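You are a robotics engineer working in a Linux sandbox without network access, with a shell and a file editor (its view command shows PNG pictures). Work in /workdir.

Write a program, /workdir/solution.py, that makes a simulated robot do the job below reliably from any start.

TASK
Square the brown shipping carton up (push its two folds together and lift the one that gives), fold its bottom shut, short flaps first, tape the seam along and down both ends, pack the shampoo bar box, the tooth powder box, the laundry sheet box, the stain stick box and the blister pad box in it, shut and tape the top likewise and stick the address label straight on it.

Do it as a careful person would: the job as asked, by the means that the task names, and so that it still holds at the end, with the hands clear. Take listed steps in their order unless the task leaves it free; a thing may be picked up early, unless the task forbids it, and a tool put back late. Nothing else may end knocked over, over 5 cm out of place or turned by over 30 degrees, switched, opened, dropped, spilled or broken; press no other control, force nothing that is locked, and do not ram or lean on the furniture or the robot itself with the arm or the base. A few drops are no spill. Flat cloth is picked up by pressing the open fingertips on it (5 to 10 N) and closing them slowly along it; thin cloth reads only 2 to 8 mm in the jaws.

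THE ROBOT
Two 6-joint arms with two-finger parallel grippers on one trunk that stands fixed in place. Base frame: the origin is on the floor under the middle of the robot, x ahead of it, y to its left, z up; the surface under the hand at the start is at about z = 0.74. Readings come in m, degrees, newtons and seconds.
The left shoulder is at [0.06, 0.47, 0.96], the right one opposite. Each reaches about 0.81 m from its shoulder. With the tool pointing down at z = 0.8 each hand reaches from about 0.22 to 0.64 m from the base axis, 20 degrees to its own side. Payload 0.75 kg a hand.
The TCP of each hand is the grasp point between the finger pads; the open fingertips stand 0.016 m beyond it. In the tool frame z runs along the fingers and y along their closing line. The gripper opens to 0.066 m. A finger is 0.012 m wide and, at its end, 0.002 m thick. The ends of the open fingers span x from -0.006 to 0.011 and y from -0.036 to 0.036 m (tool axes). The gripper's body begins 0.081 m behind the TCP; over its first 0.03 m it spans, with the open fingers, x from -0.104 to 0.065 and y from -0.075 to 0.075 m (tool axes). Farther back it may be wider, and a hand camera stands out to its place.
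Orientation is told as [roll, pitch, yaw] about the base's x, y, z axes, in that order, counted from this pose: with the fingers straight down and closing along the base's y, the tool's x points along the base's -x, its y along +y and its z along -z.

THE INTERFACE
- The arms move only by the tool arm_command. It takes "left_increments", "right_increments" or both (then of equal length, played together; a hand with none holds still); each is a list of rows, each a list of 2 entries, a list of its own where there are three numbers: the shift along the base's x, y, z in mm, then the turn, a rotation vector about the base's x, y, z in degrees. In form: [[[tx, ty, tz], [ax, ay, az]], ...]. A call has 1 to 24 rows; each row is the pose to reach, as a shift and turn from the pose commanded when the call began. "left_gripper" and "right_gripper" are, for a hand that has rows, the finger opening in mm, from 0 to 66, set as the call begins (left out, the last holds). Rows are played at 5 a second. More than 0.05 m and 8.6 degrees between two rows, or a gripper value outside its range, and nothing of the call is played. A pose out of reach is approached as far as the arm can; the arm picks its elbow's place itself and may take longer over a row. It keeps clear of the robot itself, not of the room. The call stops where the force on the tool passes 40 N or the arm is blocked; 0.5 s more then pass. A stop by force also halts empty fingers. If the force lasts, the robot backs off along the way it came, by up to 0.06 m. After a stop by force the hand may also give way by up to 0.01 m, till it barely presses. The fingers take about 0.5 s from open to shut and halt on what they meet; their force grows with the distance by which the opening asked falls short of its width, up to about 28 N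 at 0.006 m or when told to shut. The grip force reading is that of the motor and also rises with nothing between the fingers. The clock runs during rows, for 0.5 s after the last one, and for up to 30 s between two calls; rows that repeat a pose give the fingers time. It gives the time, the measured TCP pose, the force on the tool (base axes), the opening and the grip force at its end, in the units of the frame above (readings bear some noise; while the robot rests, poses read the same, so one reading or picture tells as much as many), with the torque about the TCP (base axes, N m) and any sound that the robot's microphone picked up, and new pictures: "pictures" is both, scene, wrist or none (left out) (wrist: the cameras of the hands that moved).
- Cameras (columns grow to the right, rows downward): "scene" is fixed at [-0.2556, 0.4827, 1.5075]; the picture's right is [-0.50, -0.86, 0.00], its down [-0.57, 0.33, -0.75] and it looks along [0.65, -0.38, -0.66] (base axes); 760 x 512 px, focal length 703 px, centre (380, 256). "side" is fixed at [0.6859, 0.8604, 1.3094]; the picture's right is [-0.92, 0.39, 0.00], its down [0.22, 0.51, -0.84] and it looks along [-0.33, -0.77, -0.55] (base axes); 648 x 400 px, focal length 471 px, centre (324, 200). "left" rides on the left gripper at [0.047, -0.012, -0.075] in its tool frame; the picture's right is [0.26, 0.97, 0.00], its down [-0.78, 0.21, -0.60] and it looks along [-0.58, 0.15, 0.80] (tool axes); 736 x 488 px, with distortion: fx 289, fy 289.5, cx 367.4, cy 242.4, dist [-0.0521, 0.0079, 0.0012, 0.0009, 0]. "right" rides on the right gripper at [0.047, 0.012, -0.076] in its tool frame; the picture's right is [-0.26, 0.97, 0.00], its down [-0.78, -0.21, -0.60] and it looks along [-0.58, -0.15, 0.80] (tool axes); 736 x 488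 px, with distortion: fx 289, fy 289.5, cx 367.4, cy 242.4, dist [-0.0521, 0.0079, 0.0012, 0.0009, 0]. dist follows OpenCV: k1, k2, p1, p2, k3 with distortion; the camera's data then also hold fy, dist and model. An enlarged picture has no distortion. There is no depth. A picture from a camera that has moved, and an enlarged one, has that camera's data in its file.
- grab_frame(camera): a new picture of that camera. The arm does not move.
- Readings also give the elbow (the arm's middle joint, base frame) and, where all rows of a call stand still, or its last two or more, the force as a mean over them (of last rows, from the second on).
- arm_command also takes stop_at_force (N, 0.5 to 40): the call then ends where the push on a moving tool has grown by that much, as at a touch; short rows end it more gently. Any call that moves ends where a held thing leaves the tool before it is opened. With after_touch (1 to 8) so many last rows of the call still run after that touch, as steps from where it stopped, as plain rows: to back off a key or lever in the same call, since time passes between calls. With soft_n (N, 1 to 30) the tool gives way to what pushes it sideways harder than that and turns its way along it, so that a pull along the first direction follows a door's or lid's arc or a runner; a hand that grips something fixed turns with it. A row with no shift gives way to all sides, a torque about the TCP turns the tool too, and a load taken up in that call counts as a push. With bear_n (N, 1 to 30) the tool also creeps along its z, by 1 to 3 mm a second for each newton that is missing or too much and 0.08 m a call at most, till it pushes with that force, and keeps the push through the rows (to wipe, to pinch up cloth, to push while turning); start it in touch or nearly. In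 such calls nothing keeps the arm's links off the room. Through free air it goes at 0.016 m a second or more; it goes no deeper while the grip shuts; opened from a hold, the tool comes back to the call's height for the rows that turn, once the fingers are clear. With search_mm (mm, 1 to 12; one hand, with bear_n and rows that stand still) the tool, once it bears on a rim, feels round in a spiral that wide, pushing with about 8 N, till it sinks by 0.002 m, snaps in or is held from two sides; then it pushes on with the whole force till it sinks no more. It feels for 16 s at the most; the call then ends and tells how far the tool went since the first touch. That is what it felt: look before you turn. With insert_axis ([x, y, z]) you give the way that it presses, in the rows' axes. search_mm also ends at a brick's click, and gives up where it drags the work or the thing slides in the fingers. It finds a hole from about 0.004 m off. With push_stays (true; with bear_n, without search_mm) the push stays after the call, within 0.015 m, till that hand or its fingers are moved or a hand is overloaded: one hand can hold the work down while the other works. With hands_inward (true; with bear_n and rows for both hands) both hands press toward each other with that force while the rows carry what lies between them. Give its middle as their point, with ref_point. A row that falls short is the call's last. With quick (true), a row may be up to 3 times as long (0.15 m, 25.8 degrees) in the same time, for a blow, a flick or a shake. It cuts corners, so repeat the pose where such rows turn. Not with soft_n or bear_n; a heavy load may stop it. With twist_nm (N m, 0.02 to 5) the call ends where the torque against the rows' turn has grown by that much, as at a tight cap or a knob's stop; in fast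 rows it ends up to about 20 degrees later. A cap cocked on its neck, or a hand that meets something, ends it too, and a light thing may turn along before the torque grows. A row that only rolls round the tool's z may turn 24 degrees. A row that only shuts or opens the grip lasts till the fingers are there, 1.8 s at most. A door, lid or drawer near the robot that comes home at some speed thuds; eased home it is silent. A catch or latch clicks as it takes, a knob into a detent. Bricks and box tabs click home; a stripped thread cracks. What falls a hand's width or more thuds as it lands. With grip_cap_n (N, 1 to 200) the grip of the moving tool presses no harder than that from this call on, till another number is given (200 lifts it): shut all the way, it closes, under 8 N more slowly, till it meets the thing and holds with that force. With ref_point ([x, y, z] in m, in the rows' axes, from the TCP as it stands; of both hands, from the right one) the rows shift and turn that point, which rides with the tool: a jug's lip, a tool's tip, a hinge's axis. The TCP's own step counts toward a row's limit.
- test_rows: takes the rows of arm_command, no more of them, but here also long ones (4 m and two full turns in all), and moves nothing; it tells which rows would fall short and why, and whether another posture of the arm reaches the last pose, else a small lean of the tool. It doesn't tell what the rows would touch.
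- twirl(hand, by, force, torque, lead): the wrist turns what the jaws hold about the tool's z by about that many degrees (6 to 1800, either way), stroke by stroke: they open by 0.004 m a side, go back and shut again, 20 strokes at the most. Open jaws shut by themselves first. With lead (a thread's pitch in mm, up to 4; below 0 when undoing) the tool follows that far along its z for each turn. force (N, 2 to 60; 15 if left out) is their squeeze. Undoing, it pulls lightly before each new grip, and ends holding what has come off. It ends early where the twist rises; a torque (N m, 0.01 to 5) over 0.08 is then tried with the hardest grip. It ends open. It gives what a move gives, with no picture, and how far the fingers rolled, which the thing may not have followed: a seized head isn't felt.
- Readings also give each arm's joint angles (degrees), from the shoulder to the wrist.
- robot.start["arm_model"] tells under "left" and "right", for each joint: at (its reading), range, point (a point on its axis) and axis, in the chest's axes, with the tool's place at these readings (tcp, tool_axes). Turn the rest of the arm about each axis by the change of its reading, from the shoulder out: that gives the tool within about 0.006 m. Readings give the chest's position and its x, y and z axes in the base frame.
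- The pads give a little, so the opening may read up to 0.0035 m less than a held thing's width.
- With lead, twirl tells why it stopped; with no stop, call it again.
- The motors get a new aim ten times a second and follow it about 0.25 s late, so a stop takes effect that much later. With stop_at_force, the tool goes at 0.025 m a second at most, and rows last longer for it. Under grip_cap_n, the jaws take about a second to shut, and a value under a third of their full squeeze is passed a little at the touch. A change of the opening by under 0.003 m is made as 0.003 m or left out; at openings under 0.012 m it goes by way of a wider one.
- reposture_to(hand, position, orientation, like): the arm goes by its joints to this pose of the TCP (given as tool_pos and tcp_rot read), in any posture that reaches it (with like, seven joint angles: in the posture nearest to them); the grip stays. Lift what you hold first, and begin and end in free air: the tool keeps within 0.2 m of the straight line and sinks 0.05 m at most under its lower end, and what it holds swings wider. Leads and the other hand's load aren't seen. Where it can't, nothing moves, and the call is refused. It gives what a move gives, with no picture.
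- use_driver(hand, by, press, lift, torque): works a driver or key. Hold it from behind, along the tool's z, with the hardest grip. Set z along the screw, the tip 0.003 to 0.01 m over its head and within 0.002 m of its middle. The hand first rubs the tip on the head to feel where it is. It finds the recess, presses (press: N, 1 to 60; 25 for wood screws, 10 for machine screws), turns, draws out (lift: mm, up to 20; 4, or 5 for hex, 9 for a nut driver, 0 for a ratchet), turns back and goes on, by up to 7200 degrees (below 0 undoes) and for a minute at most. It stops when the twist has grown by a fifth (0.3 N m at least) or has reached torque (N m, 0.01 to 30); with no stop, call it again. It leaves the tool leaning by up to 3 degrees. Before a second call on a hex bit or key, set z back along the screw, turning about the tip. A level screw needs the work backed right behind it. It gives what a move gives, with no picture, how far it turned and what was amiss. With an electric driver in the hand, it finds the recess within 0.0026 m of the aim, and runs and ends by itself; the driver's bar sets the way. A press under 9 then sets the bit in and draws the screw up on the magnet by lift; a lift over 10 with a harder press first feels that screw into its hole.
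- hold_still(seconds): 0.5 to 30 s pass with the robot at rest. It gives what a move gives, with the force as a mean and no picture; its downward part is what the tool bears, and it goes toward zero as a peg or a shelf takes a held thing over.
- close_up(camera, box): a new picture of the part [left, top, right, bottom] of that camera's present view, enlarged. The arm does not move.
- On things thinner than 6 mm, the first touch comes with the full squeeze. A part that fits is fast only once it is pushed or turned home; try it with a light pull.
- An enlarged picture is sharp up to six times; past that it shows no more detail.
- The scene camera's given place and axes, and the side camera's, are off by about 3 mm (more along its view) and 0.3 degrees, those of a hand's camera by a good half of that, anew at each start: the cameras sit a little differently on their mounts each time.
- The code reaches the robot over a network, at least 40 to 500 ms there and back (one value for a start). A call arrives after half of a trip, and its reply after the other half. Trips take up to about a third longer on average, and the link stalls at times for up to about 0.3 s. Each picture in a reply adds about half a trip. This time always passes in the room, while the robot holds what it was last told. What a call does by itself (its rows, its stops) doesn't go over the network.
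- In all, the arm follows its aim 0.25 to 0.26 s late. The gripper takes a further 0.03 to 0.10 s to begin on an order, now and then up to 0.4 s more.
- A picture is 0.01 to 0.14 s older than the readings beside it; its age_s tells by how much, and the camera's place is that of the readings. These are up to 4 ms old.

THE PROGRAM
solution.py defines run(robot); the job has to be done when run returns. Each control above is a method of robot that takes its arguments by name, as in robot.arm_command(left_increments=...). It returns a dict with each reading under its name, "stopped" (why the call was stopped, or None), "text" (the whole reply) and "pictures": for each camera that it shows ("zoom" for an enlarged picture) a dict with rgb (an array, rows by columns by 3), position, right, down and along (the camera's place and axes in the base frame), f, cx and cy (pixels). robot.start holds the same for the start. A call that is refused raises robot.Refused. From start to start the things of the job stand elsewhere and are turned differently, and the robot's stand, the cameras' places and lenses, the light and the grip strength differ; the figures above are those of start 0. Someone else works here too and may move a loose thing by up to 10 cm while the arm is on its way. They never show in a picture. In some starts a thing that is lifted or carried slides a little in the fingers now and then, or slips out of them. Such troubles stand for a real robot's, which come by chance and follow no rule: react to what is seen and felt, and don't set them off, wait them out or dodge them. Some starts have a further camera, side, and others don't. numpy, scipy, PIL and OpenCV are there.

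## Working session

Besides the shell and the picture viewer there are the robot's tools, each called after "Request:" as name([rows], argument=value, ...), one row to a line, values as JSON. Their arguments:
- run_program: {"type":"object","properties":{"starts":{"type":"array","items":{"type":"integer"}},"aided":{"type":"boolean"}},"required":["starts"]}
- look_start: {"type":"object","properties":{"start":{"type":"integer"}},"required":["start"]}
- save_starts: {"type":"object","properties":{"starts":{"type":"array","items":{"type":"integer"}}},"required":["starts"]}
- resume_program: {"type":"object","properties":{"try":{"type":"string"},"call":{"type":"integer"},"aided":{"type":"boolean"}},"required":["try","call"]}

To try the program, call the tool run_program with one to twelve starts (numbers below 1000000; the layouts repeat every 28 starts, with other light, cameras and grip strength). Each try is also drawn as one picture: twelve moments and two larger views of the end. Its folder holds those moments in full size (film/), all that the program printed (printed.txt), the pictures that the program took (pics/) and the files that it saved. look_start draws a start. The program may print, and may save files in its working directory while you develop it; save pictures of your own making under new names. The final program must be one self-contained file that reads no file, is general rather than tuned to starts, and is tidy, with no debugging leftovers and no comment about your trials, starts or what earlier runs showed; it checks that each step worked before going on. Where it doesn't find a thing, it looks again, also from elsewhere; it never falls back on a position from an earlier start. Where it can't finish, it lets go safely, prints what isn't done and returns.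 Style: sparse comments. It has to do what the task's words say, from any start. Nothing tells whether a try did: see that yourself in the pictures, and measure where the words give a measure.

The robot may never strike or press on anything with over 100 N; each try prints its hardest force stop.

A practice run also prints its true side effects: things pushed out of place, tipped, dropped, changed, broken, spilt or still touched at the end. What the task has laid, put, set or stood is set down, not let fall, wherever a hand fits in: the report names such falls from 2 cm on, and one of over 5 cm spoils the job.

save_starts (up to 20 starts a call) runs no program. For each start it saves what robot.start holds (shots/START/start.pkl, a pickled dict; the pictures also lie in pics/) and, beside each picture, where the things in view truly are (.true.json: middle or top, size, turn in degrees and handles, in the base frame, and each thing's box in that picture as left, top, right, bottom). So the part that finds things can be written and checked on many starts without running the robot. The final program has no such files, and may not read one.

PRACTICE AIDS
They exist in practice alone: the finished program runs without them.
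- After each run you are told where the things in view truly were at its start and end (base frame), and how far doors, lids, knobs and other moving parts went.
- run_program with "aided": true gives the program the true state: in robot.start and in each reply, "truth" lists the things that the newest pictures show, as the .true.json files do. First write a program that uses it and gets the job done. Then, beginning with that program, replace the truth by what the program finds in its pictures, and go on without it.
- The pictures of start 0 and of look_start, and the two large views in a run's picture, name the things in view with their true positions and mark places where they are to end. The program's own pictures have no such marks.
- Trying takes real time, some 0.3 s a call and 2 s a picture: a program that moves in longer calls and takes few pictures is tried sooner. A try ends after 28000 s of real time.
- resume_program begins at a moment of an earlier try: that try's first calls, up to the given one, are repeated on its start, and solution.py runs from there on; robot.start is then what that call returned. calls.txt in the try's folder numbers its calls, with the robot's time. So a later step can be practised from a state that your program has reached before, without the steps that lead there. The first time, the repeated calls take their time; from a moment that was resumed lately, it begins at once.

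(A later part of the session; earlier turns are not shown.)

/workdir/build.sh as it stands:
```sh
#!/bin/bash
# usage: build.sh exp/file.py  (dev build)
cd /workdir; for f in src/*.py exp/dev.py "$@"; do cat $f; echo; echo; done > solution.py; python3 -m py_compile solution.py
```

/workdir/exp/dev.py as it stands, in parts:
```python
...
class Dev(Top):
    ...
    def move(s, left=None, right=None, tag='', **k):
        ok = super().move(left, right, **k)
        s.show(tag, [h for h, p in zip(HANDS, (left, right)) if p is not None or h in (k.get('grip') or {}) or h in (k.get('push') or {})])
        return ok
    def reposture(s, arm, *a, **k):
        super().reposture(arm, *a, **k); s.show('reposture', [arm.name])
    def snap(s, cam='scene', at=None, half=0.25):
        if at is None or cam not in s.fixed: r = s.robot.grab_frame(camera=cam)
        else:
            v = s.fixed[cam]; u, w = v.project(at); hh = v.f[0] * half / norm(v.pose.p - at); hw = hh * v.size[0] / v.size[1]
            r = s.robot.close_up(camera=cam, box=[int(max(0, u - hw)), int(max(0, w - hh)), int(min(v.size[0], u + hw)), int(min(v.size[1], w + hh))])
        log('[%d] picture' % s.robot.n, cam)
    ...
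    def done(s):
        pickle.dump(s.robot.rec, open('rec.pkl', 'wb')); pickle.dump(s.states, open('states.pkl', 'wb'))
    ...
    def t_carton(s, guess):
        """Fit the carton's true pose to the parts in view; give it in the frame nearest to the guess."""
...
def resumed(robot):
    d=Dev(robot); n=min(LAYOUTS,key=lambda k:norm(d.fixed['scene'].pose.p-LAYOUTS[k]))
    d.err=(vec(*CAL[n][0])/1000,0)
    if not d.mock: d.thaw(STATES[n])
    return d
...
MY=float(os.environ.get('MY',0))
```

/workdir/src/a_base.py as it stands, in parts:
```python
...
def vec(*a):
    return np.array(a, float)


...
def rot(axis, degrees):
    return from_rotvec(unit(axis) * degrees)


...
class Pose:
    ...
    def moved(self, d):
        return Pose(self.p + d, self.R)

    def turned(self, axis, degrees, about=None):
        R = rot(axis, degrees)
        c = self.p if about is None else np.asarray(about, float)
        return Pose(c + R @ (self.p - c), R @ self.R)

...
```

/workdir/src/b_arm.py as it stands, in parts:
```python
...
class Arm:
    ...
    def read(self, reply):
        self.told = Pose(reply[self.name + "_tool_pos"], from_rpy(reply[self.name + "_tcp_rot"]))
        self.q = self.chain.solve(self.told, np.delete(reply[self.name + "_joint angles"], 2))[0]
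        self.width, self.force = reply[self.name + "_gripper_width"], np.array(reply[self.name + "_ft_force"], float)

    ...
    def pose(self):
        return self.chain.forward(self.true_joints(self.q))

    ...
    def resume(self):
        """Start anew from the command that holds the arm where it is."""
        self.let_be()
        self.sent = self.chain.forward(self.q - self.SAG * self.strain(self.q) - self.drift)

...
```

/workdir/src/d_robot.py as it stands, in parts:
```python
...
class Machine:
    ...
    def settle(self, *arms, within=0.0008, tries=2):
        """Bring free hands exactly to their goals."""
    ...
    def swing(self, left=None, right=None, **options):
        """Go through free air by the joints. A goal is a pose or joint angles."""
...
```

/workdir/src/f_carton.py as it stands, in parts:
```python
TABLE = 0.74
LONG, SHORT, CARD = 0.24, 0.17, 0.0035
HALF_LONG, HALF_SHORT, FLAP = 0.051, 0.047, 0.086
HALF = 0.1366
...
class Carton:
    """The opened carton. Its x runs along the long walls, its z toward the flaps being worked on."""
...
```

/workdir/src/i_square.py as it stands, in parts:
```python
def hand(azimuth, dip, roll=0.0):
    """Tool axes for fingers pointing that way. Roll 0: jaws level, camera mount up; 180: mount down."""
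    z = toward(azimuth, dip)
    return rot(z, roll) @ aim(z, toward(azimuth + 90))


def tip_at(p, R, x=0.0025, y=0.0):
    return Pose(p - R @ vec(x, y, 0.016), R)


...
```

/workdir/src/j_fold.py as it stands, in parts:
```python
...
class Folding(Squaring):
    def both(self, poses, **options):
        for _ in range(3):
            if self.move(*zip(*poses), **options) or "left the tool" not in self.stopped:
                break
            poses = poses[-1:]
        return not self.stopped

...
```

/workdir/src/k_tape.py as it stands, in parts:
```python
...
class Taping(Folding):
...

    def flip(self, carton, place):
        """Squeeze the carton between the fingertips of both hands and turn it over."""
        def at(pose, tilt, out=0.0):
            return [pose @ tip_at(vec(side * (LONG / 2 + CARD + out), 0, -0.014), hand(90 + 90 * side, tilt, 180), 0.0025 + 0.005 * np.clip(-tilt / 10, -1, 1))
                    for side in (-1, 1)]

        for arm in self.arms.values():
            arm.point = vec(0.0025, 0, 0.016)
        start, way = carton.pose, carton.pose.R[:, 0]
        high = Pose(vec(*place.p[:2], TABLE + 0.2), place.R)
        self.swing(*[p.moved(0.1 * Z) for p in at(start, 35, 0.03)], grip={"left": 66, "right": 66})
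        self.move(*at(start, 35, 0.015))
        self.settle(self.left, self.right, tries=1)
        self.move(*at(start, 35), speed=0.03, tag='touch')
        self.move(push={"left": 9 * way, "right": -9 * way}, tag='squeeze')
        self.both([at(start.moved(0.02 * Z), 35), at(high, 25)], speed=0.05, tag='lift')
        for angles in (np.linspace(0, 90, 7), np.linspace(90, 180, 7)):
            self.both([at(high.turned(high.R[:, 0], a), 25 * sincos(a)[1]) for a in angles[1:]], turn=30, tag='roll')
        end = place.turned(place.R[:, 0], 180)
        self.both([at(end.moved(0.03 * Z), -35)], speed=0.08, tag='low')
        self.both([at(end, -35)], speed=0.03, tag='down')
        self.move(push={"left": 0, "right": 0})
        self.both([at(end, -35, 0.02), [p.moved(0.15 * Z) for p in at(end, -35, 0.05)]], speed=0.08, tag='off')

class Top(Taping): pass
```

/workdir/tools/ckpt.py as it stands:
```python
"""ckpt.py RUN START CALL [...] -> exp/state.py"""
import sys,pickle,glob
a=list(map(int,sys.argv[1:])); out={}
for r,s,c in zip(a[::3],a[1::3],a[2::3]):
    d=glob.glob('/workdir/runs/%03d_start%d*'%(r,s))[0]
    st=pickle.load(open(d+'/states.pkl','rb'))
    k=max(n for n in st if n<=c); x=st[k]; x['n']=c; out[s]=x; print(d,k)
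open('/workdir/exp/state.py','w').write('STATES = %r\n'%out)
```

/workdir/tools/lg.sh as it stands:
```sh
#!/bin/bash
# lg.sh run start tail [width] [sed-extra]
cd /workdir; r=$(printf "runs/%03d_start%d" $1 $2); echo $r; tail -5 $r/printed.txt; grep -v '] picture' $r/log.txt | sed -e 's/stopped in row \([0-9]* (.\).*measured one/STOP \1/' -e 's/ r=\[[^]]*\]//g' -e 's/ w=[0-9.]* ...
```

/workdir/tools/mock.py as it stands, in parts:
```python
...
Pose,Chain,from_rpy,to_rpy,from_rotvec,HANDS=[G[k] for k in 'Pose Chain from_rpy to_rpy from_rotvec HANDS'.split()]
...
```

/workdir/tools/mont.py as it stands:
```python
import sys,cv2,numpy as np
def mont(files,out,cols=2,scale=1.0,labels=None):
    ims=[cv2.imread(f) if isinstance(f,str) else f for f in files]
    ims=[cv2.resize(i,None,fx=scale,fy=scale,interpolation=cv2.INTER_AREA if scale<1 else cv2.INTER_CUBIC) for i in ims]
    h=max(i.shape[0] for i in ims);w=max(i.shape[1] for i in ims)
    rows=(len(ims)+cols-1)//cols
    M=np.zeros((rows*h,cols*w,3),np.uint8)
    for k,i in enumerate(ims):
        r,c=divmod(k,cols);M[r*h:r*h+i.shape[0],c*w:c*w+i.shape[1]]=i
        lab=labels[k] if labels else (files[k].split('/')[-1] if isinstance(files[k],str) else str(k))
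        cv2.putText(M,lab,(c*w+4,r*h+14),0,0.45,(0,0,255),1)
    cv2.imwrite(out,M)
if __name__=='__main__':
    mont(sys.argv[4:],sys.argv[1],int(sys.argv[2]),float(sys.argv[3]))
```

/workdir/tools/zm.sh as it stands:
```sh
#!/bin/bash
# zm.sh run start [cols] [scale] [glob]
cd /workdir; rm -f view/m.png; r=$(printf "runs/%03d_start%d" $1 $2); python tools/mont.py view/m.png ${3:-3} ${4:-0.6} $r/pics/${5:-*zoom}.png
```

View /workdir/start0/pics/000_scene.png

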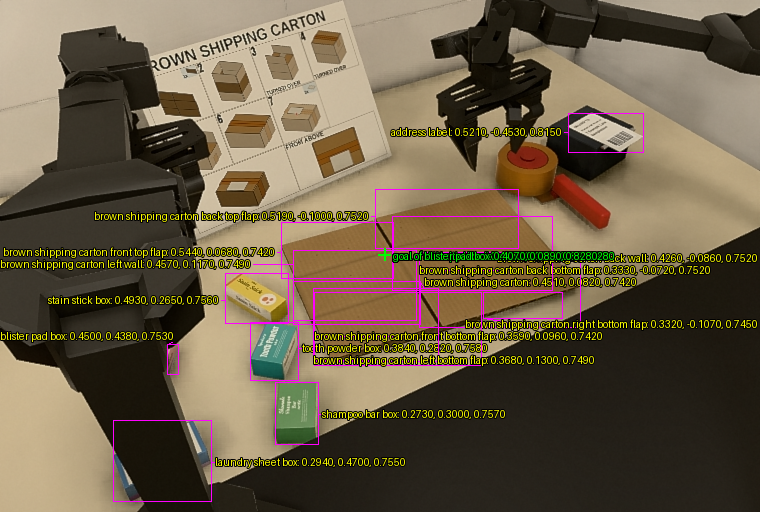

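View /workdir/start0/pics/000_side.png

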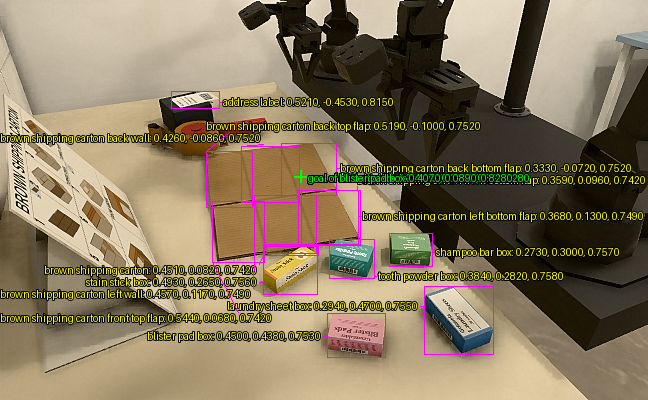

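```bash
cd /workdir && ls runs | tail -20; ls runs/049_start9 runs/049_start9/pics; tools/lg.sh 49 9 70 200; cat tools/mock.py
```

```text
033_start9
034_start9
035_start22
035_start26
035_start9
036_start9
037_start9
038_start9
039_start9
040_start9
041_start9
042_start9
043_start9
044_start9
045_start9
046_start9
047_start9
048_start9
049_start9
050_start9
runs/049_start9:
calls.txt
film
film.png
log.txt
pics
printed.txt
rec.pkl
solution.py
states.pkl

runs/049_start9/pics:
124_scene.json
124_scene.png
125_side.json
125_side.png
126_scene.json
126_scene.png
127_side.json
127_side.png
148_zoom.json
148_zoom.png
runs/049_start9
 roller [-5.8, -21.1, 11.1] pitch 30.2 yaw 0.0 tilt 0.1
tap seat : RIP [-2.1, 1.5, 1.7]
held [-39.1, 19.8, 66.3] dip 28.1 side 3.2 w 22.1 [0.43, -0.05, -0.05]
 roller [-9.2, -6.3, 12.9] pitch 29.1 yaw 0.6 tilt -0.0
tap cell 0.01 : RIP [-0.8, 1.7, 1.0]
held [-39.5, 19.5, 67.3] dip 28.3 side 2.7 w 22.1 [0.54, -0.05, -0.19]
 roller [10.5, -5.0, 11.1] pitch 29.4 yaw 0.6 tilt 0.1
tap cell 0.03 : RIP [-0.3, 1.7, 1.2]
held [-38.9, 19.5, 66.2] dip 27.9 side 3.0 w 22.1 [0.61, -0.05, -0.23]
 roller [30.9, -4.2, 12.5] pitch 29.1 yaw 0.6 tilt -0.0
tap cell 0.05 : RIP [-0.1, 1.6, 1.0]
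held [-39.0, 19.5, 66.3] dip 28.1 side 3.0 w 22.1 [0.61, -0.09, -0.23]
 roller [50.9, -4.2, 12.3] pitch 29.1 yaw 0.6 tilt -0.0
tap cell 0.07 : RIP [0.4, 1.9, 0.7]
held [-39.4, 19.3, 65.8] dip 28.2 side 3.0 w 22.1 [0.62, -0.01, -0.18]
 roller [71.0, -3.0, 12.1] pitch 29.1 yaw 0.7 tilt 0.1
tap cell 0.09 : RIP [-0.7, 1.9, 1.5]
held [-38.9, 18.9, 66.4] dip 27.6 side 2.8 w 22.1 [0.62, 0.0, -0.2]
 roller [92.0, -6.4, 11.0] pitch 29.6 yaw 1.2 tilt -0.1
tap cell 0.11 : RIP [0.2, 1.5, 0.7]
held [-39.1, 19.7, 66.3] dip 27.8 side 3.0 w 22.1 [0.62, -0.07, -0.19]
 roller [111.7, -5.5, 11.1] pitch 29.4 yaw 1.1 tilt -0.3
tap lift [2.1, -0.9, -1.5]
held [-39.3, 20.9, 66.7] dip 27.5 side 0.7 w 21.7 [-0.52, -0.11, -0.16]
 roller [121.1, -3.3, 30.4] pitch 32.9 yaw 0.1 tilt -1.5
tap out [1.3, -0.7, -2.5]
held [-40.7, 17.8, 66.5] dip 28.2 side -0.1 w 21.7 [-0.42, 0.1, 0.23]
 roller [136.6, -17.7, -19.0] pitch 11.7 yaw -0.4 tilt -0.8
tap press [-0.7, 4.7, -2.2]
held [-42.2, 15.5, 67.0] dip 28.3 side -2.7 w 22.3 [-0.66, 0.07, 0.17]
 roller [133.9, -21.1, -26.2] pitch 14.1 yaw 0.2 tilt -0.9
tap seat [-2.1, 6.0, -1.8]
held [-42.2, 14.9, 67.0] dip 28.8 side -3.3 w 22.6 [-0.95, -0.06, 0.0]
 roller [133.6, -8.3, -19.8] pitch 14.8 yaw 0.2 tilt -1.2
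tap wall [-2.1, 6.3, -1.5]
held [-42.0, 13.7, 67.1] dip 28.1 side -4.4 w 22.6 [-0.46, 0.1, 0.04]
 roller [135.2, -10.4, -43.3] pitch 16.0 yaw 0.7 tilt -1.6
tap wall [-2.2, 6.3, -1.8]
held [-42.1, 13.1, 67.2] dip 28.6 side -4.4 w 22.6 [-0.46, 0.1, 0.02]
 roller [135.0, -9.1, -64.3] pitch 16.0 yaw 0.1 tilt -1.5
tap off [1.9, -0.1, -1.7]
held [-40.7, 12.6, 67.4] dip 28.3 side -4.4 w 22.8 [-0.45, -0.05, -0.25]
 roller [161.2, -3.2, -64.7] pitch 16.0 yaw -0.4 tilt -0.7
tap snap : SNAP [0.0, -0.4, -1.3]
held [-39.6, 14.5, 67.8] dip 27.4 side -4.5 w 22.8 [-0.49, -0.11, -0.16]
 roller [200.0, -6.0, 54.1] pitch 41.8 yaw -0.1 tilt -2.1
tap over [-1.0, -1.2, -1.4]
held [-39.1, 15.3, 68.0] dip 27.6 side -4.3 w 22.8 [-0.54, -0.01, 0.22]
 roller [14.3, -30.7, 18.8] pitch 37.6 yaw -0.2 tilt -9.9
tap press [-0.4, -0.0, 3.0]
held [-39.9, 19.4, 68.3] dip 27.8 side 2.4 w 22.1 [0.72, 0.15, 0.16]
 roller [-9.0, -25.7, 13.9] pitch 28.9 yaw 1.0 tilt -8.0
tap seat : RIP [-2.2, 1.9, 2.1]
held [-39.5, 19.8, 67.1] dip 28.0 side 3.3 w 22.1 [0.49, 0.02, -0.06]
 roller [-11.2, -7.6, 14.7] pitch 28.4 yaw 1.1 tilt -8.0
tap cell 0.01 : RIP [-1.0, 1.9, 1.4]
held [-39.6, 20.0, 68.3] dip 27.8 side 3.0 w 22.2 [0.7, 0.01, -0.2]
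 roller [8.6, -6.3, 12.9] pitch 28.7 yaw 1.0 tilt -7.9
tap cell 0.03 : RIP [-0.7, 1.5, 1.3]
held [-39.6, 20.5, 67.0] dip 27.8 side 3.4 w 22.2 [0.69, -0.05, -0.17]
 roller [29.0, -5.6, 14.3] pitch 28.4 yaw 1.1 tilt -8.0
tap cell 0.05 : RIP [-0.8, 1.3, 0.8]
held [-39.0, 20.7, 67.5] dip 27.3 side 3.2 w 22.2 [0.74, -0.02, -0.23]
 roller [49.1, -8.2, 14.3] pitch 28.4 yaw 1.6 tilt -8.4
tap cell 0.07 : RIP [-0.4, 1.5, 1.1]
held [-39.6, 20.5, 67.1] dip 28.0 side 3.5 w 22.2 [0.68, -0.05, -0.2]
 roller [69.0, -5.6, 13.9] pitch 28.4 yaw 1.1 tilt -8.0
tap lift [0.9, -1.1, -1.9]
held [-40.1, 21.1, 68.0] dip 28.1 side 1.0 w 21.7 [-0.28, 0.16, 0.12]
 roller [80.0, -3.7, 28.8] pitch 32.9 yaw -0.7 tilt -1.9
"""Kinematic dry run of solution.py: python3 tools/mock.py START"""
import sys,pickle,json,glob,os,numpy as np
src=open('/workdir/solution.py').read()
os.makedirs('/tmp/mock',exist_ok=True); os.chdir('/tmp/mock')
G={'__name__':'sol'}; exec(compile(src,'solution.py','exec'),G)
Pose,Chain,from_rpy,to_rpy,from_rotvec,HANDS=[G[k] for k in 'Pose Chain from_rpy to_rpy from_rotvec HANDS'.split()]
class Mock:
    mock=True
    class Refused(Exception): pass
    def __init__(s,n):
        s.start=pickle.load(open(f'/workdir/shots/{n}/start.pkl','rb'))
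        th={}
        for f in glob.glob(f'/workdir/shots/{n}/pics/*.true.json'):
            for t in json.load(open(f))['things']: th[t['name']]=t
        if os.path.exists('/workdir/tools/guns.json'):
            g=json.load(open('/workdir/tools/guns.json')).get(str(n))
            if g: th['red tape gun']=g
        s.start['truth']=list(th.values())
        s.ch={h:Chain(s.start['arm_model'][h],np.array([0,0,.96])) for h in HANDS}
        s.q={h:s.ch[h].at.copy() for h in HANDS}; s.p={h:G['Arm'](h,s.start).sent for h in HANDS}
        s.w={h:0.066 for h in HANDS}; s.t=0; s.n=0
    def reply(s,pics=False):
        r=dict(s.start); r['t']=s.t; r['text']=''
        for h in HANDS:
            r[h+'_tool_pos']=s.p[h].p.tolist(); r[h+'_tcp_rot']=to_rpy(s.p[h].R).tolist(); r[h+'_joint angles']=np.insert(s.q[h],2,0).tolist(); r[h+'_gripper_width']=s.w[h]
        r['pictures']=dict(s.start['pictures'],zoom=s.start['pictures']['scene'])
        return r
    def check(s,h,p,q,m,k):
        msg=[]
        if m<1: msg.append('limit %.0f q=%s'%(m,np.round(q)))
        if np.abs(q-s.q[h]).max()>25: msg.append('jump %s->%s'%(np.round(s.q[h]),np.round(q)))
        body=p@np.array([[x,y,z] for x,z in((-0.03,-0.081),(0.03,-0.081),(0.03,-0.13),(-0.03,-0.13)) for y in(-0.075,0.075)]+[[-0.104,y,z] for y in(-0.03,0.03) for z in(-0.081,-0.13)]+[[0.065,0,-0.081],[0.04,0,-0.2],[-0.04,0,-0.2],[0,0.04,-0.2],[0,-0.04,-0.2]])
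        if body[:,2].min()<0.745: msg.append('table %.3f'%body[:,2].min())
        if ((body[:,0]<0.185)&(body[:,2]<0.845)).any(): msg.append('platform')
        if msg and (s.n,h) not in s.said: s.said.add((s.n,h)); print('call',s.n,'row',k,h,msg)
    said=set()
    def arm_command(s,**a):
        s.n+=1
        for h in HANDS:
            rows=a.get(h+'_increments')
            if rows is None: continue
            assert 1<=len(rows)<=24
            c=s.p[h]
            for k,(d,r) in enumerate(rows):
                p=Pose(c.p+np.array(d)/1000,from_rotvec(r)@c.R)
                g=s.p[h].gap(p)
                assert a.get('quick') or (g[0]<0.0501 and g[1]<8.6),(s.n,g)
                q,m=s.ch[h].solve(p,s.q[h]); s.check(h,p,q,m,k); s.q[h]=q; s.p[h]=p
            if a.get(h+'_gripper') is not None: s.w[h]=a[h+'_gripper']/1000
            n=len(rows)
        s.t+=0.2*n+0.7
        return s.reply()
    def reposture_to(s,hand,position,orientation,like=None):
        s.n+=1; p=Pose(position,from_rpy(orientation))
        q,m=s.ch[hand].solve(p,None if like is None else np.delete(like,2)); s.q[hand]=q; s.check(hand,p,q,m,0); s.p[hand]=p; s.t+=3
        return s.reply()
    def grab_frame(s,**a): s.n+=1; return s.reply()
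    def close_up(s,**a): s.n+=1; return s.reply()
    def hold_still(s,seconds): s.n+=1; s.t+=seconds; return s.reply()
for n in sys.argv[1:]:
    m=Mock(int(n)); m.said=set(); G['run'](m); print('start',n,'calls',m.n,'t %.0f'%m.t)
```

```bash
cd /workdir && python - <<'E'
s=open('src/k_tape.py').read()
i=s.index('    def flip(self')
s=s[:i]+'''    def flip(self, carton, place):
        """Squeeze the carton between the fingertips of both hands and turn it over. Only the tips' inner corner grips."""
        def at(pose, tilt, out=0.0):
            return [pose @ tip_at(vec(side * (LONG / 2 + CARD + out), 0, 0.024), hand(90 + 90 * side, -tilt, 180), -0.004) for side in (-1, 1)]

        for arm in self.arms.values():
            arm.point = vec(0, 0, 0.016)
        start, way = carton.pose, carton.pose.R[:, 0]
        high = Pose(vec(*place.p[:2], TABLE + 0.2), place.R)
        self.swing(*[p.moved(0.1 * Z) for p in at(start, 0, 0.03)], grip={"left": 66, "right": 66})
        self.move(*at(start, 0, 0.015))
        self.settle(self.left, self.right, tries=1)
        self.move(*at(start, 0), speed=0.03, tag='touch')
        self.move(push={"left": 8 * way, "right": -8 * way}, tag='squeeze')
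        self.both([at(start.moved(0.02 * Z), 0), at(high, 0)], speed=0.05, tag='lift'); self.t_carton(Carton(high))
        way = high.R[:, 0]
        for angles in (np.linspace(0, 90, 7), np.linspace(90, 180, 7)):
            self.both([at(high.turned(way, a), np.interp(a, [90, 180], [0, 35])) for a in angles[1:]], turn=30, push={"left": 8 * way, "right": -8 * way}, tag='roll')
            self.t_carton(Carton(high.turned(way, angles[-1]))); self.snap('scene', high.p, 0.25)
        end = place.turned(way, 180)
        self.both([at(end.moved(0.03 * Z), 50)], speed=0.08, tag='low'); self.t_carton(Carton(end)); self.snap('scene', high.p, 0.25)
        self.both([at(end, 50)], speed=0.03, tag='down'); self.t_carton(Carton(end))
        self.move(push={"left": 0, "right": 0})
        self.both([at(end, 50, 0.02), [p.moved(0.15 * Z) for p in at(end, 50, 0.05)]], speed=0.08, tag='off'); self.t_carton(Carton(end))

class Top(Taping): pass
'''
open('src/k_tape.py','w').write(s)
E
cat > exp/e28.py <<'E'
def run(robot):
    d=resumed(robot); L,Rt=d.left,d.right
    try:
        if not d.mock: L.resume(); Rt.resume()
        c=d.t_carton(Carton(Pose([0.39,MY,TABLE+HALF],rot(Z,-90))))
        for arm in d.arms.values(): arm.point=vec(0.0025,0,0.016)
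        def at(pose,tilt,out=0.0,z=0.024):
            return [pose@tip_at(vec(side*(LONG/2+CARD+out),0,z),hand(90+90*side,tilt,180),0.0025+0.005*np.clip(tilt/10,-1,1)) for side in(-1,1)]
        d.reposture(Rt,at(c.pose,30,0.03,0.15)[1])
        d.swing(*at(c.pose,30,0.03,0.12),grip={'left':66,'right':66})
        for tilt,f in((8,8),(16,8)):
            way=c.pose.R[:,0]
            d.move(*at(c.pose,tilt,0.015)); d.settle(L,Rt,tries=1)
            d.move(*at(c.pose,tilt),speed=0.03,tag='touch')
            d.move(push={'left':f*way,'right':-f*way},tag='squeeze %d %d'%(tilt,f))
            d.move(*at(c.pose.moved(0.02*Z),tilt),speed=0.03,tag='lift'); d.t_carton(c)
            d.move(*at(c.pose,tilt),speed=0.03); d.move(push={'left':0,'right':0}); d.move(*at(c.pose,tilt,0.015)); c=d.t_carton(c)
        d.flip(c,Pose([0.39,0,TABLE+HALF_LONG+CARD],rot(Z,-90)))
        d.snap('scene',c.pose.p,0.2); d.snap('side',c.pose.p,0.2)
    finally: d.done()
E
python tools/ckpt.py 47 9 171 && ./build.sh exp/state.py exp/e28.py && python tools/mock.py 9
```

```text
/workdir/runs/047_start9 167
start 9 calls 35 t 55
```

Request:
resume_program(try="047_start9", call=171, aided=true)

```text
start 9: the program ran to its end; ended at 361 s after 59 calls; force stops 3, the hardest at 48 N; side effects: wj carton right is still touched; picture: runs/051_start9/film.png
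truly, at the start (base frame, m): brown shipping carton middle [0.447, 0.091, 0.742], turned -94.0 degrees; shampoo bar box middle [0.374, 0.376, 0.757], turned -178.0 degrees; brown shipping carton inside top [0.402, 0.095, 0.828], turned -94.0 degrees; tooth powder box middle [0.51, 0.356, 0.758], turned -23.0 degrees; laundry sheet box middle [0.598, 0.466, 0.755], turned 5.0 degrees; stain stick box middle [0.545, 0.561, 0.756], turned -170.0 degrees; blister pad box middle [0.732, 0.308, 0.753], turned -6.0 degrees; address label middle [0.538, -0.456, 0.815], turned -97.0 degrees; brown shipping carton back bottom flap middle [0.34, -0.071, 0.752], turned to 0.0 degrees (shut 90.0, open 0.0); brown shipping carton right bottom flap middle [0.341, -0.106, 0.745], turned to -0.0 degrees (shut 90.0, open 0.0); brown shipping carton front bottom flap middle [0.353, 0.098, 0.742], turned to 0.0 degrees (shut 90.0, open 0.0); brown shipping carton back wall middle [0.434, -0.078, 0.752], turned to 178.0 degrees (shut 90.0, open 0.0); brown shipping carton left bottom flap middle [0.36, 0.133, 0.749], turned to 0.0 degrees (shut 90.0, open 0.0); brown shipping carton left wall middle [0.449, 0.126, 0.749], turned to 2.0 degrees (shut 90.0, open 0.0); brown shipping carton back top flap middle [0.527, -0.085, 0.752], turned to 0.0 degrees (shut 90.0, open 0.0); brown shipping carton front top flap middle [0.54, 0.084, 0.742], turned to 0.0 degrees (shut 90.0, open 0.0)
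truly, at the end (base frame, m): brown shipping carton middle [0.371, -0.004, 0.792], turned 91.0 degrees; shampoo bar box middle [0.374, 0.376, 0.757], turned -178.0 degrees; tooth powder box middle [0.51, 0.356, 0.758], turned -23.0 degrees; laundry sheet box middle [0.598, 0.466, 0.755], turned 5.0 degrees; stain stick box middle [0.545, 0.561, 0.756], turned -170.0 degrees; blister pad box middle [0.732, 0.308, 0.753], turned -6.0 degrees; address label middle [0.538, -0.456, 0.815], turned -97.0 degrees; brown shipping carton right top flap middle [0.456, 0.119, 0.882], turned to 1.5 degrees (shut 90.0, open 0.0); brown shipping carton left wall middle [0.459, -0.124, 0.792], turned to 89.1 degrees (shut 90.0, open 0.0); brown shipping carton right wall middle [0.456, 0.12, 0.792], turned to 89.1 degrees (shut 90.0, open 0.0); brown shipping carton left bottom flap middle [0.458, -0.08, 0.745], turned to 89.7 degrees (shut 90.0, open 0.0); brown shipping carton left top flap middle [0.459, -0.123, 0.882], turned to 1.3 degrees (shut 90.0, open 0.0); brown shipping carton right bottom flap middle [0.457, 0.077, 0.745], turned to 89.7 degrees (shut 90.0, open 0.0); brown shipping carton front top flap middle [0.37, -0.004, 0.886], turned to -1.4 degrees (shut 90.0, open 0.0); brown shipping carton front bottom flap middle [0.414, -0.003, 0.742], turned to 90.0 degrees (shut 90.0, open 0.0); brown shipping carton back bottom flap middle [0.501, 0.0, 0.742], turned to 90.0 degrees (shut 90.0, open 0.0)
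truly, parts that move: brown shipping carton back bottom flap turns from 90 (shut) to 0 (open) degrees: 0 at the start, 0 to 90.3 on the way, 90 at the end; brown shipping carton right bottom flap turns from 90 (shut) to 0 (open) degrees: -0 at the start, -0 to 90 on the way, 89.7 at the end; brown shipping carton front bottom flap turns from 90 (shut) to 0 (open) degrees: 0 at the start, 0 to 90.3 on the way, 90 at the end; brown shipping carton back wall turns from 90 (shut) to 0 (open) degrees: 178 at the start, 90.3 to 178 on the way, 90.8 at the end; brown shipping carton left bottom flap turns from 90 (shut) to 0 (open) degrees: 0 at the start, 0 to 90 on the way, 89.7 at the end; brown shipping carton left wall turns from 90 (shut) to 0 (open) degrees: 2 at the start, 2 to 89.7 on the way, 89.1 at the end; brown shipping carton back top flap turns from 90 (shut) to 0 (open) degrees: 0 at the start, -0.5 to 0 on the way, -0.5 at the end; brown shipping carton front top flap turns from 90 (shut) to 0 (open) degrees: 0 at the start, -1.5 to 0 on the way, -1.4 at the end
```

```bash
cd /workdir && tools/lg.sh 51 9 45 210; tools/zm.sh 51 9 3 0.6
```

```text
runs/051_start9
carton [389.4, 6.6, 875.5] yaw -76.0 z [-0. 0.01 1. ] th 89.7 parts 9 res 1.8 bbf=90.3 btf=0.5 fbf=90.3 lbf=90.0 lw=89.7 rbf=90.0 C=[474, 27, 876]/104/90
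[176] reposture t=306.1 | r [425 -161 1032] d=[-0.0 -0.0 -0.0] F=[-8 -2 -1] # bbf=90.3 btf=0.5 fbf=90.3 lbf=90.0 lw=89.7 rbf=90.0 C=[474 27 876]/104/90
[177] t=307.7 | l [345 171 998] d=[1.0 -0.3 2.4] F=[7 -3 0] | r [425 -163 1001] d=[-1.8 -1.2 3.5] F=[0 1 3] # bbf=90.3 btf=0.5 fbf=90.3 lbf=90.0 lw=89.7 rbf=90.0 C=[474 27 876]/104/90
[178] t=309.3 | l [349 155 896] d=[0.9 0.1 1.7] F=[-1 2 3] | r [422 -146 899] d=[-1.3 0.4 2.9] F=[-6 -2 4] # bbf=90.3 btf=0.5 fbf=90.3 lbf=90.0 lw=89.7 rbf=90.0 C=[474 27 876]/104/90
[179] t=310.3 | l [348 155 894] d=[-0.5 -0.1 -0.5] F=[-3 1 3] | r [423 -146 897] d=[-0.3 0.6 0.7] F=[-6 -2 3] # bbf=90.3 btf=0.5 fbf=90.3 lbf=90.0 lw=89.7 rbf=90.0 C=[474 27 876]/104/90
[180] touch t=311.8 | l [352 141 894] d=[0.1 1.2 -0.1] F=[-4 3 3] | r [421 -134 897] d=[1.5 -1.7 0.6] F=[-5 -3 2] # bbf=90.3 btf=0.5 fbf=90.3 lbf=90.0 lw=89.7 rbf=90.0 C=[474 28 876]/104/90
[181] squeeze 8 8 t=313.2 | l [351 141 893] d=[-0.4 0.9 -1.3] F=[-3 15 0] | r [421 -133 897] d=[1.7 -1.4 0.6] F=[6 -10 2] # bbf=90.3 btf=0.5 fbf=90.3 lbf=90.0 lw=89.7 rbf=90.0 C=[474 29 876]/104/90
[182] lift t=314.9 | l [349 140 912] d=[-2.7 -0.3 -2.6] F=[1 7 -7] | r [420 -134 917] d=[-0.0 -2.3 0.4] F=[10 -6 -7] # bbf=90.3 btf=0.5 fbf=90.3 lbf=90.0 lw=89.7 rbf=90.0 C=[472 28 896]/104/90
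carton [387.7, 6.4, 895.0] yaw -75.6 z [-0. -0. 1.] th 89.7 parts 10 res 2.1 bbf=90.3 btf=0.5 fbf=90.3 lbf=90.0 lw=89.7 rbf=90.0 C=[472, 28, 896]/104/90
[185] t=317.2 | l [349 140 893] d=[-2.7 0.1 -1.5] F=[-7 13 4] | r [420 -134 898] d=[0.1 -1.8 1.5] F=[-3 -13 4] # bbf=90.2 btf=0.5 fbf=90.2 lbf=90.0 lw=89.7 rbf=90.0 C=[472 28 877]/104/90
[186] t=318.6 | l [350 140 893] d=[-2.2 0.1 -1.7] F=[2 0 0] | r [421 -134 897] d=[1.2 -1.9 0.9] F=[-5 -2 4] # bbf=90.2 btf=0.5 fbf=90.2 lbf=90.0 lw=89.7 rbf=90.0 C=[472 29 877]/105/90
[187] t=319.7 | l [348 154 895] d=[-0.6 -0.5 0.2] F=[4 -3 -7] | r [424 -148 897] d=[0.8 -1.2 0.9] F=[7 3 -6] # bbf=90.2 btf=0.5 fbf=90.2 lbf=90.0 lw=89.7 rbf=90.0 C=[473 28 876]/105/90
carton [388.4, 7.0, 875.5] yaw -75.5 z [-0. -0. 1.] th 89.7 parts 10 res 1.9 bbf=90.2 btf=0.5 fbf=90.2 lbf=90.0 lw=89.7 rbf=90.0 C=[473, 28, 876]/105/90
[190] t=321.4 | l [345 156 897] d=[-0.5 0.4 0.6] F=[4 -1 -7] | r [424 -148 898] d=[0.5 -1.2 1.7] F=[2 1 -5] # bbf=90.2 btf=0.5 fbf=90.2 lbf=90.0 lw=89.7 rbf=90.0 C=[473 28 876]/105/90
[191] t=322.2 | l [346 155 898] d=[0.8 -0.4 1.1] F=[0 2 1] | r [424 -147 896] d=[0.4 0.1 -0.3] F=[1 0 3] # bbf=90.2 btf=0.5 fbf=90.2 lbf=90.0 lw=89.7 rbf=90.0 C=[473 28 876]/105/90
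[192] touch t=323.7 | l [349 142 896] d=[-0.7 1.4 -0.6] F=[-6 5 3] | r [420 -134 896] d=[-0.1 -2.0 -0.8] F=[-4 -4 3] # bbf=90.2 btf=0.5 fbf=90.2 lbf=90.0 lw=89.7 rbf=90.0 C=[473 30 876]/105/90
[193] squeeze 16 8 t=325.2 | l [350 142 895] d=[0.2 1.5 -1.9] F=[-7 15 0] | r [421 -134 896] d=[1.1 -2.0 -0.7] F=[-1 -12 2] # bbf=90.2 btf=0.5 fbf=90.2 lbf=90.0 lw=89.7 rbf=90.0 C=[474 29 876]/105/90
[194] lift t=326.9 | l [348 141 915] d=[-1.6 0.6 -1.8] F=[-3 11 -7] | r [421 -135 916] d=[0.9 -2.5 -1.2] F=[5 -10 -7] # bbf=90.2 btf=0.5 fbf=90.2 lbf=90.0 lw=89.7 rbf=90.0 C=[473 29 896]/105/90
carton [389.2, 7.1, 895.5] yaw -75.0 z [ 0. -0. 1.] th 89.7 parts 10 res 1.9 bbf=90.2 btf=0.5 fbf=90.2 lbf=90.0 lw=89.7 rbf=90.0 C=[473, 29, 896]/105/90
[197] t=329.1 | l [348 141 896] d=[-1.0 0.6 -0.8] F=[-4 11 4] | r [420 -135 896] d=[0.4 -2.8 -0.3] F=[-1 -12 4] # bbf=90.2 btf=0.5 fbf=90.2 lbf=90.0 lw=89.7 rbf=90.0 C=[473 29 876]/105/90
[198] t=330.6 | l [349 141 895] d=[-0.7 0.5 -1.5] F=[1 2 1] | r [421 -135 896] d=[1.2 -2.5 -0.3] F=[0 -3 3] # bbf=90.2 btf=0.5 fbf=90.2 lbf=89.9 lw=89.7 rbf=89.9 C=[473 29 876]/105/90
[199] t=331.7 | l [345 154 898] d=[-0.7 -0.9 1.2] F=[4 -4 -6] | r [423 -146 896] d=[-0.9 0.4 -0.7] F=[8 3 -5] # bbf=90.2 btf=0.5 fbf=90.2 lbf=89.9 lw=89.7 rbf=89.9 C=[473 30 876]/105/90
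carton [389.4, 7.4, 875.4] yaw -74.9 z [-0. -0. 1.] th 89.7 parts 10 res 1.6 bbf=90.2 btf=0.5 fbf=90.2 lbf=89.9 lw=89.7 rbf=89.9 C=[473, 30, 876]/105/90
[202] t=333.9 | l [341 169 1004] d=[-0.2 0.5 0.2] F=[6 -3 -4] | r [429 -158 1006] d=[-1.0 1.0 2.3] F=[4 2 -4] # bbf=90.2 btf=0.5 fbf=90.2 lbf=89.9 lw=89.7 rbf=89.9 C=[473 30 876]/105/90
[203] t=335.6 | l [346 154 903] d=[0.5 0.2 -0.9] F=[-3 2 4] | r [425 -143 905] d=[-0.9 1.0 1.8] F=[-6 -3 4] # bbf=90.2 btf=0.5 fbf=90.2 lbf=89.9 lw=89.7 rbf=89.9 C=[473 30 876]/105/90
[204] t=336.4 | l [344 154 902] d=[-1.4 -0.5 -1.0] F=[-3 0 2] | r [426 -144 904] d=[0.1 0.5 0.3] F=[-6 -2 3] # bbf=90.2 btf=0.5 fbf=90.2 lbf=89.9 lw=89.7 rbf=89.9 C=[473 30 876]/105/90
[205] touch t=337.9 | l [349 140 903] d=[-0.4 0.2 -0.0] F=[-4 3 2] | r [423 -131 903] d=[1.4 -1.4 -0.0] F=[-1 -1 3] # bbf=90.2 btf=0.5 fbf=90.2 lbf=89.9 lw=89.7 rbf=89.9 C=[473 30 876]/105/90
[206] squeeze t=339.5 | l [348 140 903] d=[-1.0 0.4 -1.0] F=[-5 12 0] | r [424 -131 903] d=[2.0 -1.0 0.1] F=[1 -12 4] # bbf=90.2 btf=0.5 fbf=90.2 lbf=89.9 lw=89.7 rbf=89.9 C=[473 30 876]/105/90
[207] lift t=341.9 | l [387 139 968] d=[-3.4 -0.3 -0.5] F=[-8 9 1] | r [391 -142 967] d=[0.6 -2.3 -0.5] F=[8 -7 -6] # bbf=90.2 btf=0.5 fbf=90.2 lbf=89.9 lw=89.7 rbf=89.9 C=[479 3 941]/90/90
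carton [392.2, 2.8, 940.2] yaw -90.0 z [ 0. -0.01 1. ] th 89.7 parts 10 res 1.7 bbf=90.2 btf=0.5 fbf=90.2 lbf=89.9 lw=89.7 rbf=89.9 C=[479, 2, 941]/90/90
[210] roll t=346.4 | l [361 141 938] d=[-1.3 1.0 -2.0] F=[2 9 2] | r [360 -140 941] d=[-1.9 -0.7 0.9] F=[0 -9 4] # bbf=90.2 btf=0.5 fbf=90.2 lbf=89.9 lw=89.7 rbf=89.9 C=[390 4 1025]/90/179
carton [390.2, 3.9, 938.0] yaw -90.2 z [-1. 0. 0.01] th 89.7 parts 10 res 2.1 bbf=90.2 btf=0.5 fbf=90.2 lbf=89.9 lw=89.7 rbf=89.9 C=[390, 4, 1025]/90/179
[214] roll t=351.4 | l [380 129 925] d=[-9.9 -10.0 3.0] F=[7 -1 -3] | r [378 -130 924] d=[-12.2 9.2 2.5] F=[7 2 -4] # bbf=90.2 btf=-0.5 fbf=90.2 ftf=-1.5 lbf=89.7 ltf=9.9 lw=89.2 rbf=89.7 rtf=7.3 C=[339 6 793]/
carton [418.8, 1.0, 816.6] yaw -93.9 z [-0.04 0. -1. ] th 89.2 parts 11 res 27.4 bbf=90.2 btf=-0.5 fbf=90.2 ftf=-1.5 lbf=89.7 ltf=9.9 lw=89.2 rbf=89.7 rtf=7.3 C=[339, 6, 793]/86/90
[218] low t=354.4 STOP 8 (l | l [399 133 853] d=[-0.0 -0.0 -0.0] F=[3 -2 0] | r [404 -140 847] d=[-0.0 -0.0 -0.0] F=[4 1 -1] # bbf=90.0 btf=-0.5 fbf=90.0 ftf=-1.4 lbf=89.8 ltf=1.3 lw=89.1 rbf=89.8 rtf=1.6 C=[36
carton [451.0, 1.6, 793.0] yaw -91.0 z [ 0. -0. -1.] th 89.1 parts 10 res 2.2 bbf=90.0 btf=-0.5 fbf=90.0 ftf=-1.4 lbf=89.8 ltf=1.3 lw=89.1 rbf=89.8 rtf=1.6 C=[364, 2, 792]/89/90
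[222] down t=357.1 STOP 7 (l | l [402 130 852] d=[-0.0 -0.0 -0.0] F=[0 1 2] | r [394 -143 811] d=[-0.0 -0.0 -0.0] F=[2 1 -5] # bbf=90.0 btf=-0.5 fbf=90.0 ftf=-1.4 lbf=89.8 ltf=1.3 lw=89.1 rbf=89.8 rtf=1.5 C=[37
carton [457.4, -1.6, 793.0] yaw -89.3 z [ 0. -0. -1.] th 89.1 parts 10 res 1.9 bbf=90.0 btf=-0.5 fbf=90.0 ftf=-1.4 lbf=89.8 ltf=1.3 lw=89.1 rbf=89.8 rtf=1.5 C=[370, -4, 792]/91/90
[225] t=358.6 | l [402 130 852] d=[0.1 0.0 0.2] F=[-4 4 5] | r [395 -143 812] d=[0.9 0.4 0.9] F=[3 0 0] # bbf=90.0 btf=-0.5 fbf=90.0 ftf=-1.4 lbf=89.8 ltf=1.3 lw=89.1 rbf=89.8 rtf=1.5 C=[371 -4 792]/91/90
[226] off t=360.1 STOP 5 (l | l [402 131 851] d=[-0.0 -0.0 -0.0] F=[-2 1 1] | r [391 -151 796] d=[-0.0 -0.0 -0.0] F=[1 1 -4] # bbf=90.0 btf=-0.5 fbf=90.0 ftf=-1.4 lbf=89.7 ltf=1.3 lw=89.1 rbf=89.7 rtf=1.5 C=[37
carton [457.6, -1.7, 793.0] yaw -89.3 z [ 0. 0. -1.] th 89.1 parts 10 res 1.9 bbf=90.0 btf=-0.5 fbf=90.0 ftf=-1.4 lbf=89.7 ltf=1.3 lw=89.1 rbf=89.7 rtf=1.5 C=[371, -4, 792]/91/90
```

View /workdir/view/m.png

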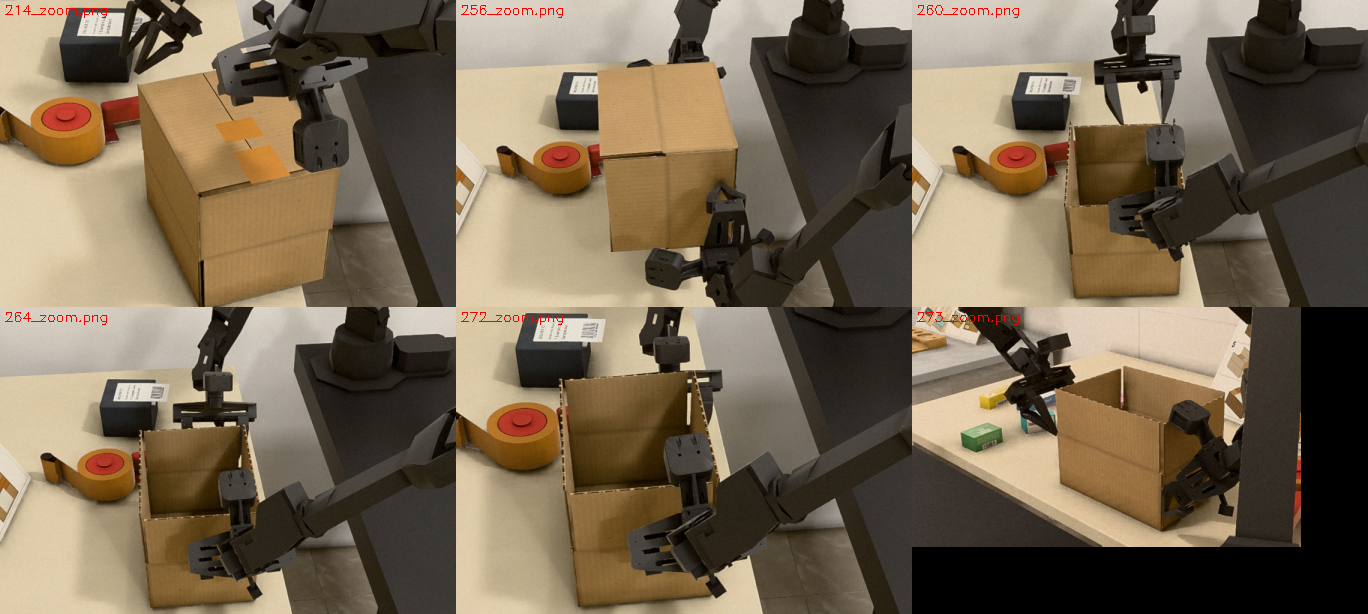

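```bash
cd /workdir && cat > exp/e28.py <<'E'
def run(robot):
    d=resumed(robot); L,Rt=d.left,d.right
    try:
        if not d.mock: L.resume(); Rt.resume()
        c=d.t_carton(Carton(Pose([0.39,MY,TABLE+HALF],rot(Z,-90))))
        for arm in d.arms.values(): arm.point=vec(0.0025,0,0.016)
        def at(pose,tilt,roll,out=0.0,z=0.02):
            return [pose@tip_at(vec(side*(LONG/2+CARD+out),0,z),hand(90+90*side,tilt,roll),0.0075 if roll else -0.0025) for side in(-1,1)]
        d.reposture(Rt,at(c.pose,30,180,0.03,0.15)[1])
        for roll,tilts in((180,(20,24,27)),(0,(10,16,21,26))):
          d.swing(*at(c.pose,20,roll,0.03,0.12),grip={'left':66,'right':66})
          for tilt in tilts:
            way=c.pose.R[:,0]; f=8
            d.move(*at(c.pose,tilt,roll,0.015)); d.settle(L,Rt,tries=1)
            d.move(*at(c.pose,tilt,roll),speed=0.03,tag='touch')
            d.move(push={'left':f*way,'right':-f*way},tag='squeeze %d %d'%(roll,tilt))
            d.move(*at(c.pose.moved(0.02*Z),tilt,roll),speed=0.03,rest=5,tag='lift'); d.t_carton(c)
            d.move(*at(c.pose,tilt,roll),speed=0.03); d.move(push={'left':0,'right':0}); d.move(*at(c.pose,tilt,roll,0.015)); c=d.t_carton(c)
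          d.move(*at(c.pose,20,roll,0.03,0.12))
    finally: d.done()
E
./build.sh exp/state.py exp/e28.py && python tools/mock.py 9
```

```text
start 9 calls 62 t 102
```

Request:
resume_program(try="047_start9", call=171, aided=true)

```text
start 9: the program ran to its end; ended at 409 s after 94 calls; force stops 0; side effects: none; picture: runs/052_start9/film.png
truly, at the start (base frame, m): brown shipping carton middle [0.447, 0.091, 0.742], turned -94.0 degrees; shampoo bar box middle [0.374, 0.376, 0.757], turned -178.0 degrees; brown shipping carton inside top [0.402, 0.095, 0.828], turned -94.0 degrees; tooth powder box middle [0.51, 0.356, 0.758], turned -23.0 degrees; laundry sheet box middle [0.598, 0.466, 0.755], turned 5.0 degrees; stain stick box middle [0.545, 0.561, 0.756], turned -170.0 degrees; blister pad box middle [0.732, 0.308, 0.753], turned -6.0 degrees; address label middle [0.538, -0.456, 0.815], turned -97.0 degrees; brown shipping carton back bottom flap middle [0.34, -0.071, 0.752], turned to 0.0 degrees (shut 90.0, open 0.0); brown shipping carton right bottom flap middle [0.341, -0.106, 0.745], turned to -0.0 degrees (shut 90.0, open 0.0); brown shipping carton front bottom flap middle [0.353, 0.098, 0.742], turned to 0.0 degrees (shut 90.0, open 0.0); brown shipping carton back wall middle [0.434, -0.078, 0.752], turned to 178.0 degrees (shut 90.0, open 0.0); brown shipping carton left bottom flap middle [0.36, 0.133, 0.749], turned to 0.0 degrees (shut 90.0, open 0.0); brown shipping carton left wall middle [0.449, 0.126, 0.749], turned to 2.0 degrees (shut 90.0, open 0.0); brown shipping carton back top flap middle [0.527, -0.085, 0.752], turned to 0.0 degrees (shut 90.0, open 0.0); brown shipping carton front top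 flap middle [0.54, 0.084, 0.742], turned to 0.0 degrees (shut 90.0, open 0.0)
truly, at the end (base frame, m): brown shipping carton middle [0.472, 0.036, 0.876], turned 107.0 degrees; shampoo bar box middle [0.374, 0.376, 0.757], turned -178.0 degrees; brown shipping carton inside top [0.389, 0.01, 0.921], turned 107.0 degrees; tooth powder box middle [0.51, 0.356, 0.758], turned -23.0 degrees; laundry sheet box middle [0.598, 0.466, 0.755], turned 5.0 degrees; stain stick box middle [0.545, 0.561, 0.756], turned -170.0 degrees; blister pad box middle [0.732, 0.308, 0.753], turned -6.0 degrees; address label middle [0.538, -0.456, 0.815], turned -97.0 degrees; brown shipping carton left bottom flap middle [0.412, -0.064, 0.923], turned to 89.8 degrees (shut 90.0, open 0.0); brown shipping carton right bottom flap middle [0.366, 0.086, 0.923], turned to 89.8 degrees (shut 90.0, open 0.0); brown shipping carton left wall middle [0.424, -0.106, 0.876], turned to 89.7 degrees (shut 90.0, open 0.0); brown shipping carton right wall middle [0.353, 0.127, 0.876], turned to 89.7 degrees (shut 90.0, open 0.0); brown shipping carton front bottom flap middle [0.431, 0.023, 0.927], turned to 90.1 degrees (shut 90.0, open 0.0); brown shipping carton back bottom flap middle [0.347, -0.002, 0.927], turned to 90.1 degrees (shut 90.0, open 0.0); brown shipping carton left top flap middle [0.424, -0.106, 0.787], turned to 0.0 degrees (shut 90.0, open 0.0); brown shipping carton right top flap middle [0.353, 0.127, 0.787], turned to 0.0 degrees (shut 90.0, open 0.0)
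truly, parts that move: brown shipping carton back bottom flap turns from 90 (shut) to 0 (open) degrees: 0 at the start, 0 to 90.3 on the way, 90.1 at the end; brown shipping carton right bottom flap turns from 90 (shut) to 0 (open) degrees: -0 at the start, -0 to 90 on the way, 89.8 at the end; brown shipping carton front bottom flap turns from 90 (shut) to 0 (open) degrees: 0 at the start, 0 to 90.3 on the way, 90.1 at the end; brown shipping carton back wall turns from 90 (shut) to 0 (open) degrees: 178 at the start, 90.3 to 178 on the way, 90.3 at the end; brown shipping carton left bottom flap turns from 90 (shut) to 0 (open) degrees: 0 at the start, 0 to 90 on the way, 89.8 at the end; brown shipping carton left wall turns from 90 (shut) to 0 (open) degrees: 2 at the start, 2 to 89.7 on the way, 89.7 at the end; brown shipping carton back top flap turns from 90 (shut) to 0 (open) degrees: 0 at the start, 0 to 0 on the way, 0 at the end; brown shipping carton front top flap turns from 90 (shut) to 0 (open) degrees: 0 at the start, 0 to 0 on the way, 0 at the end
```

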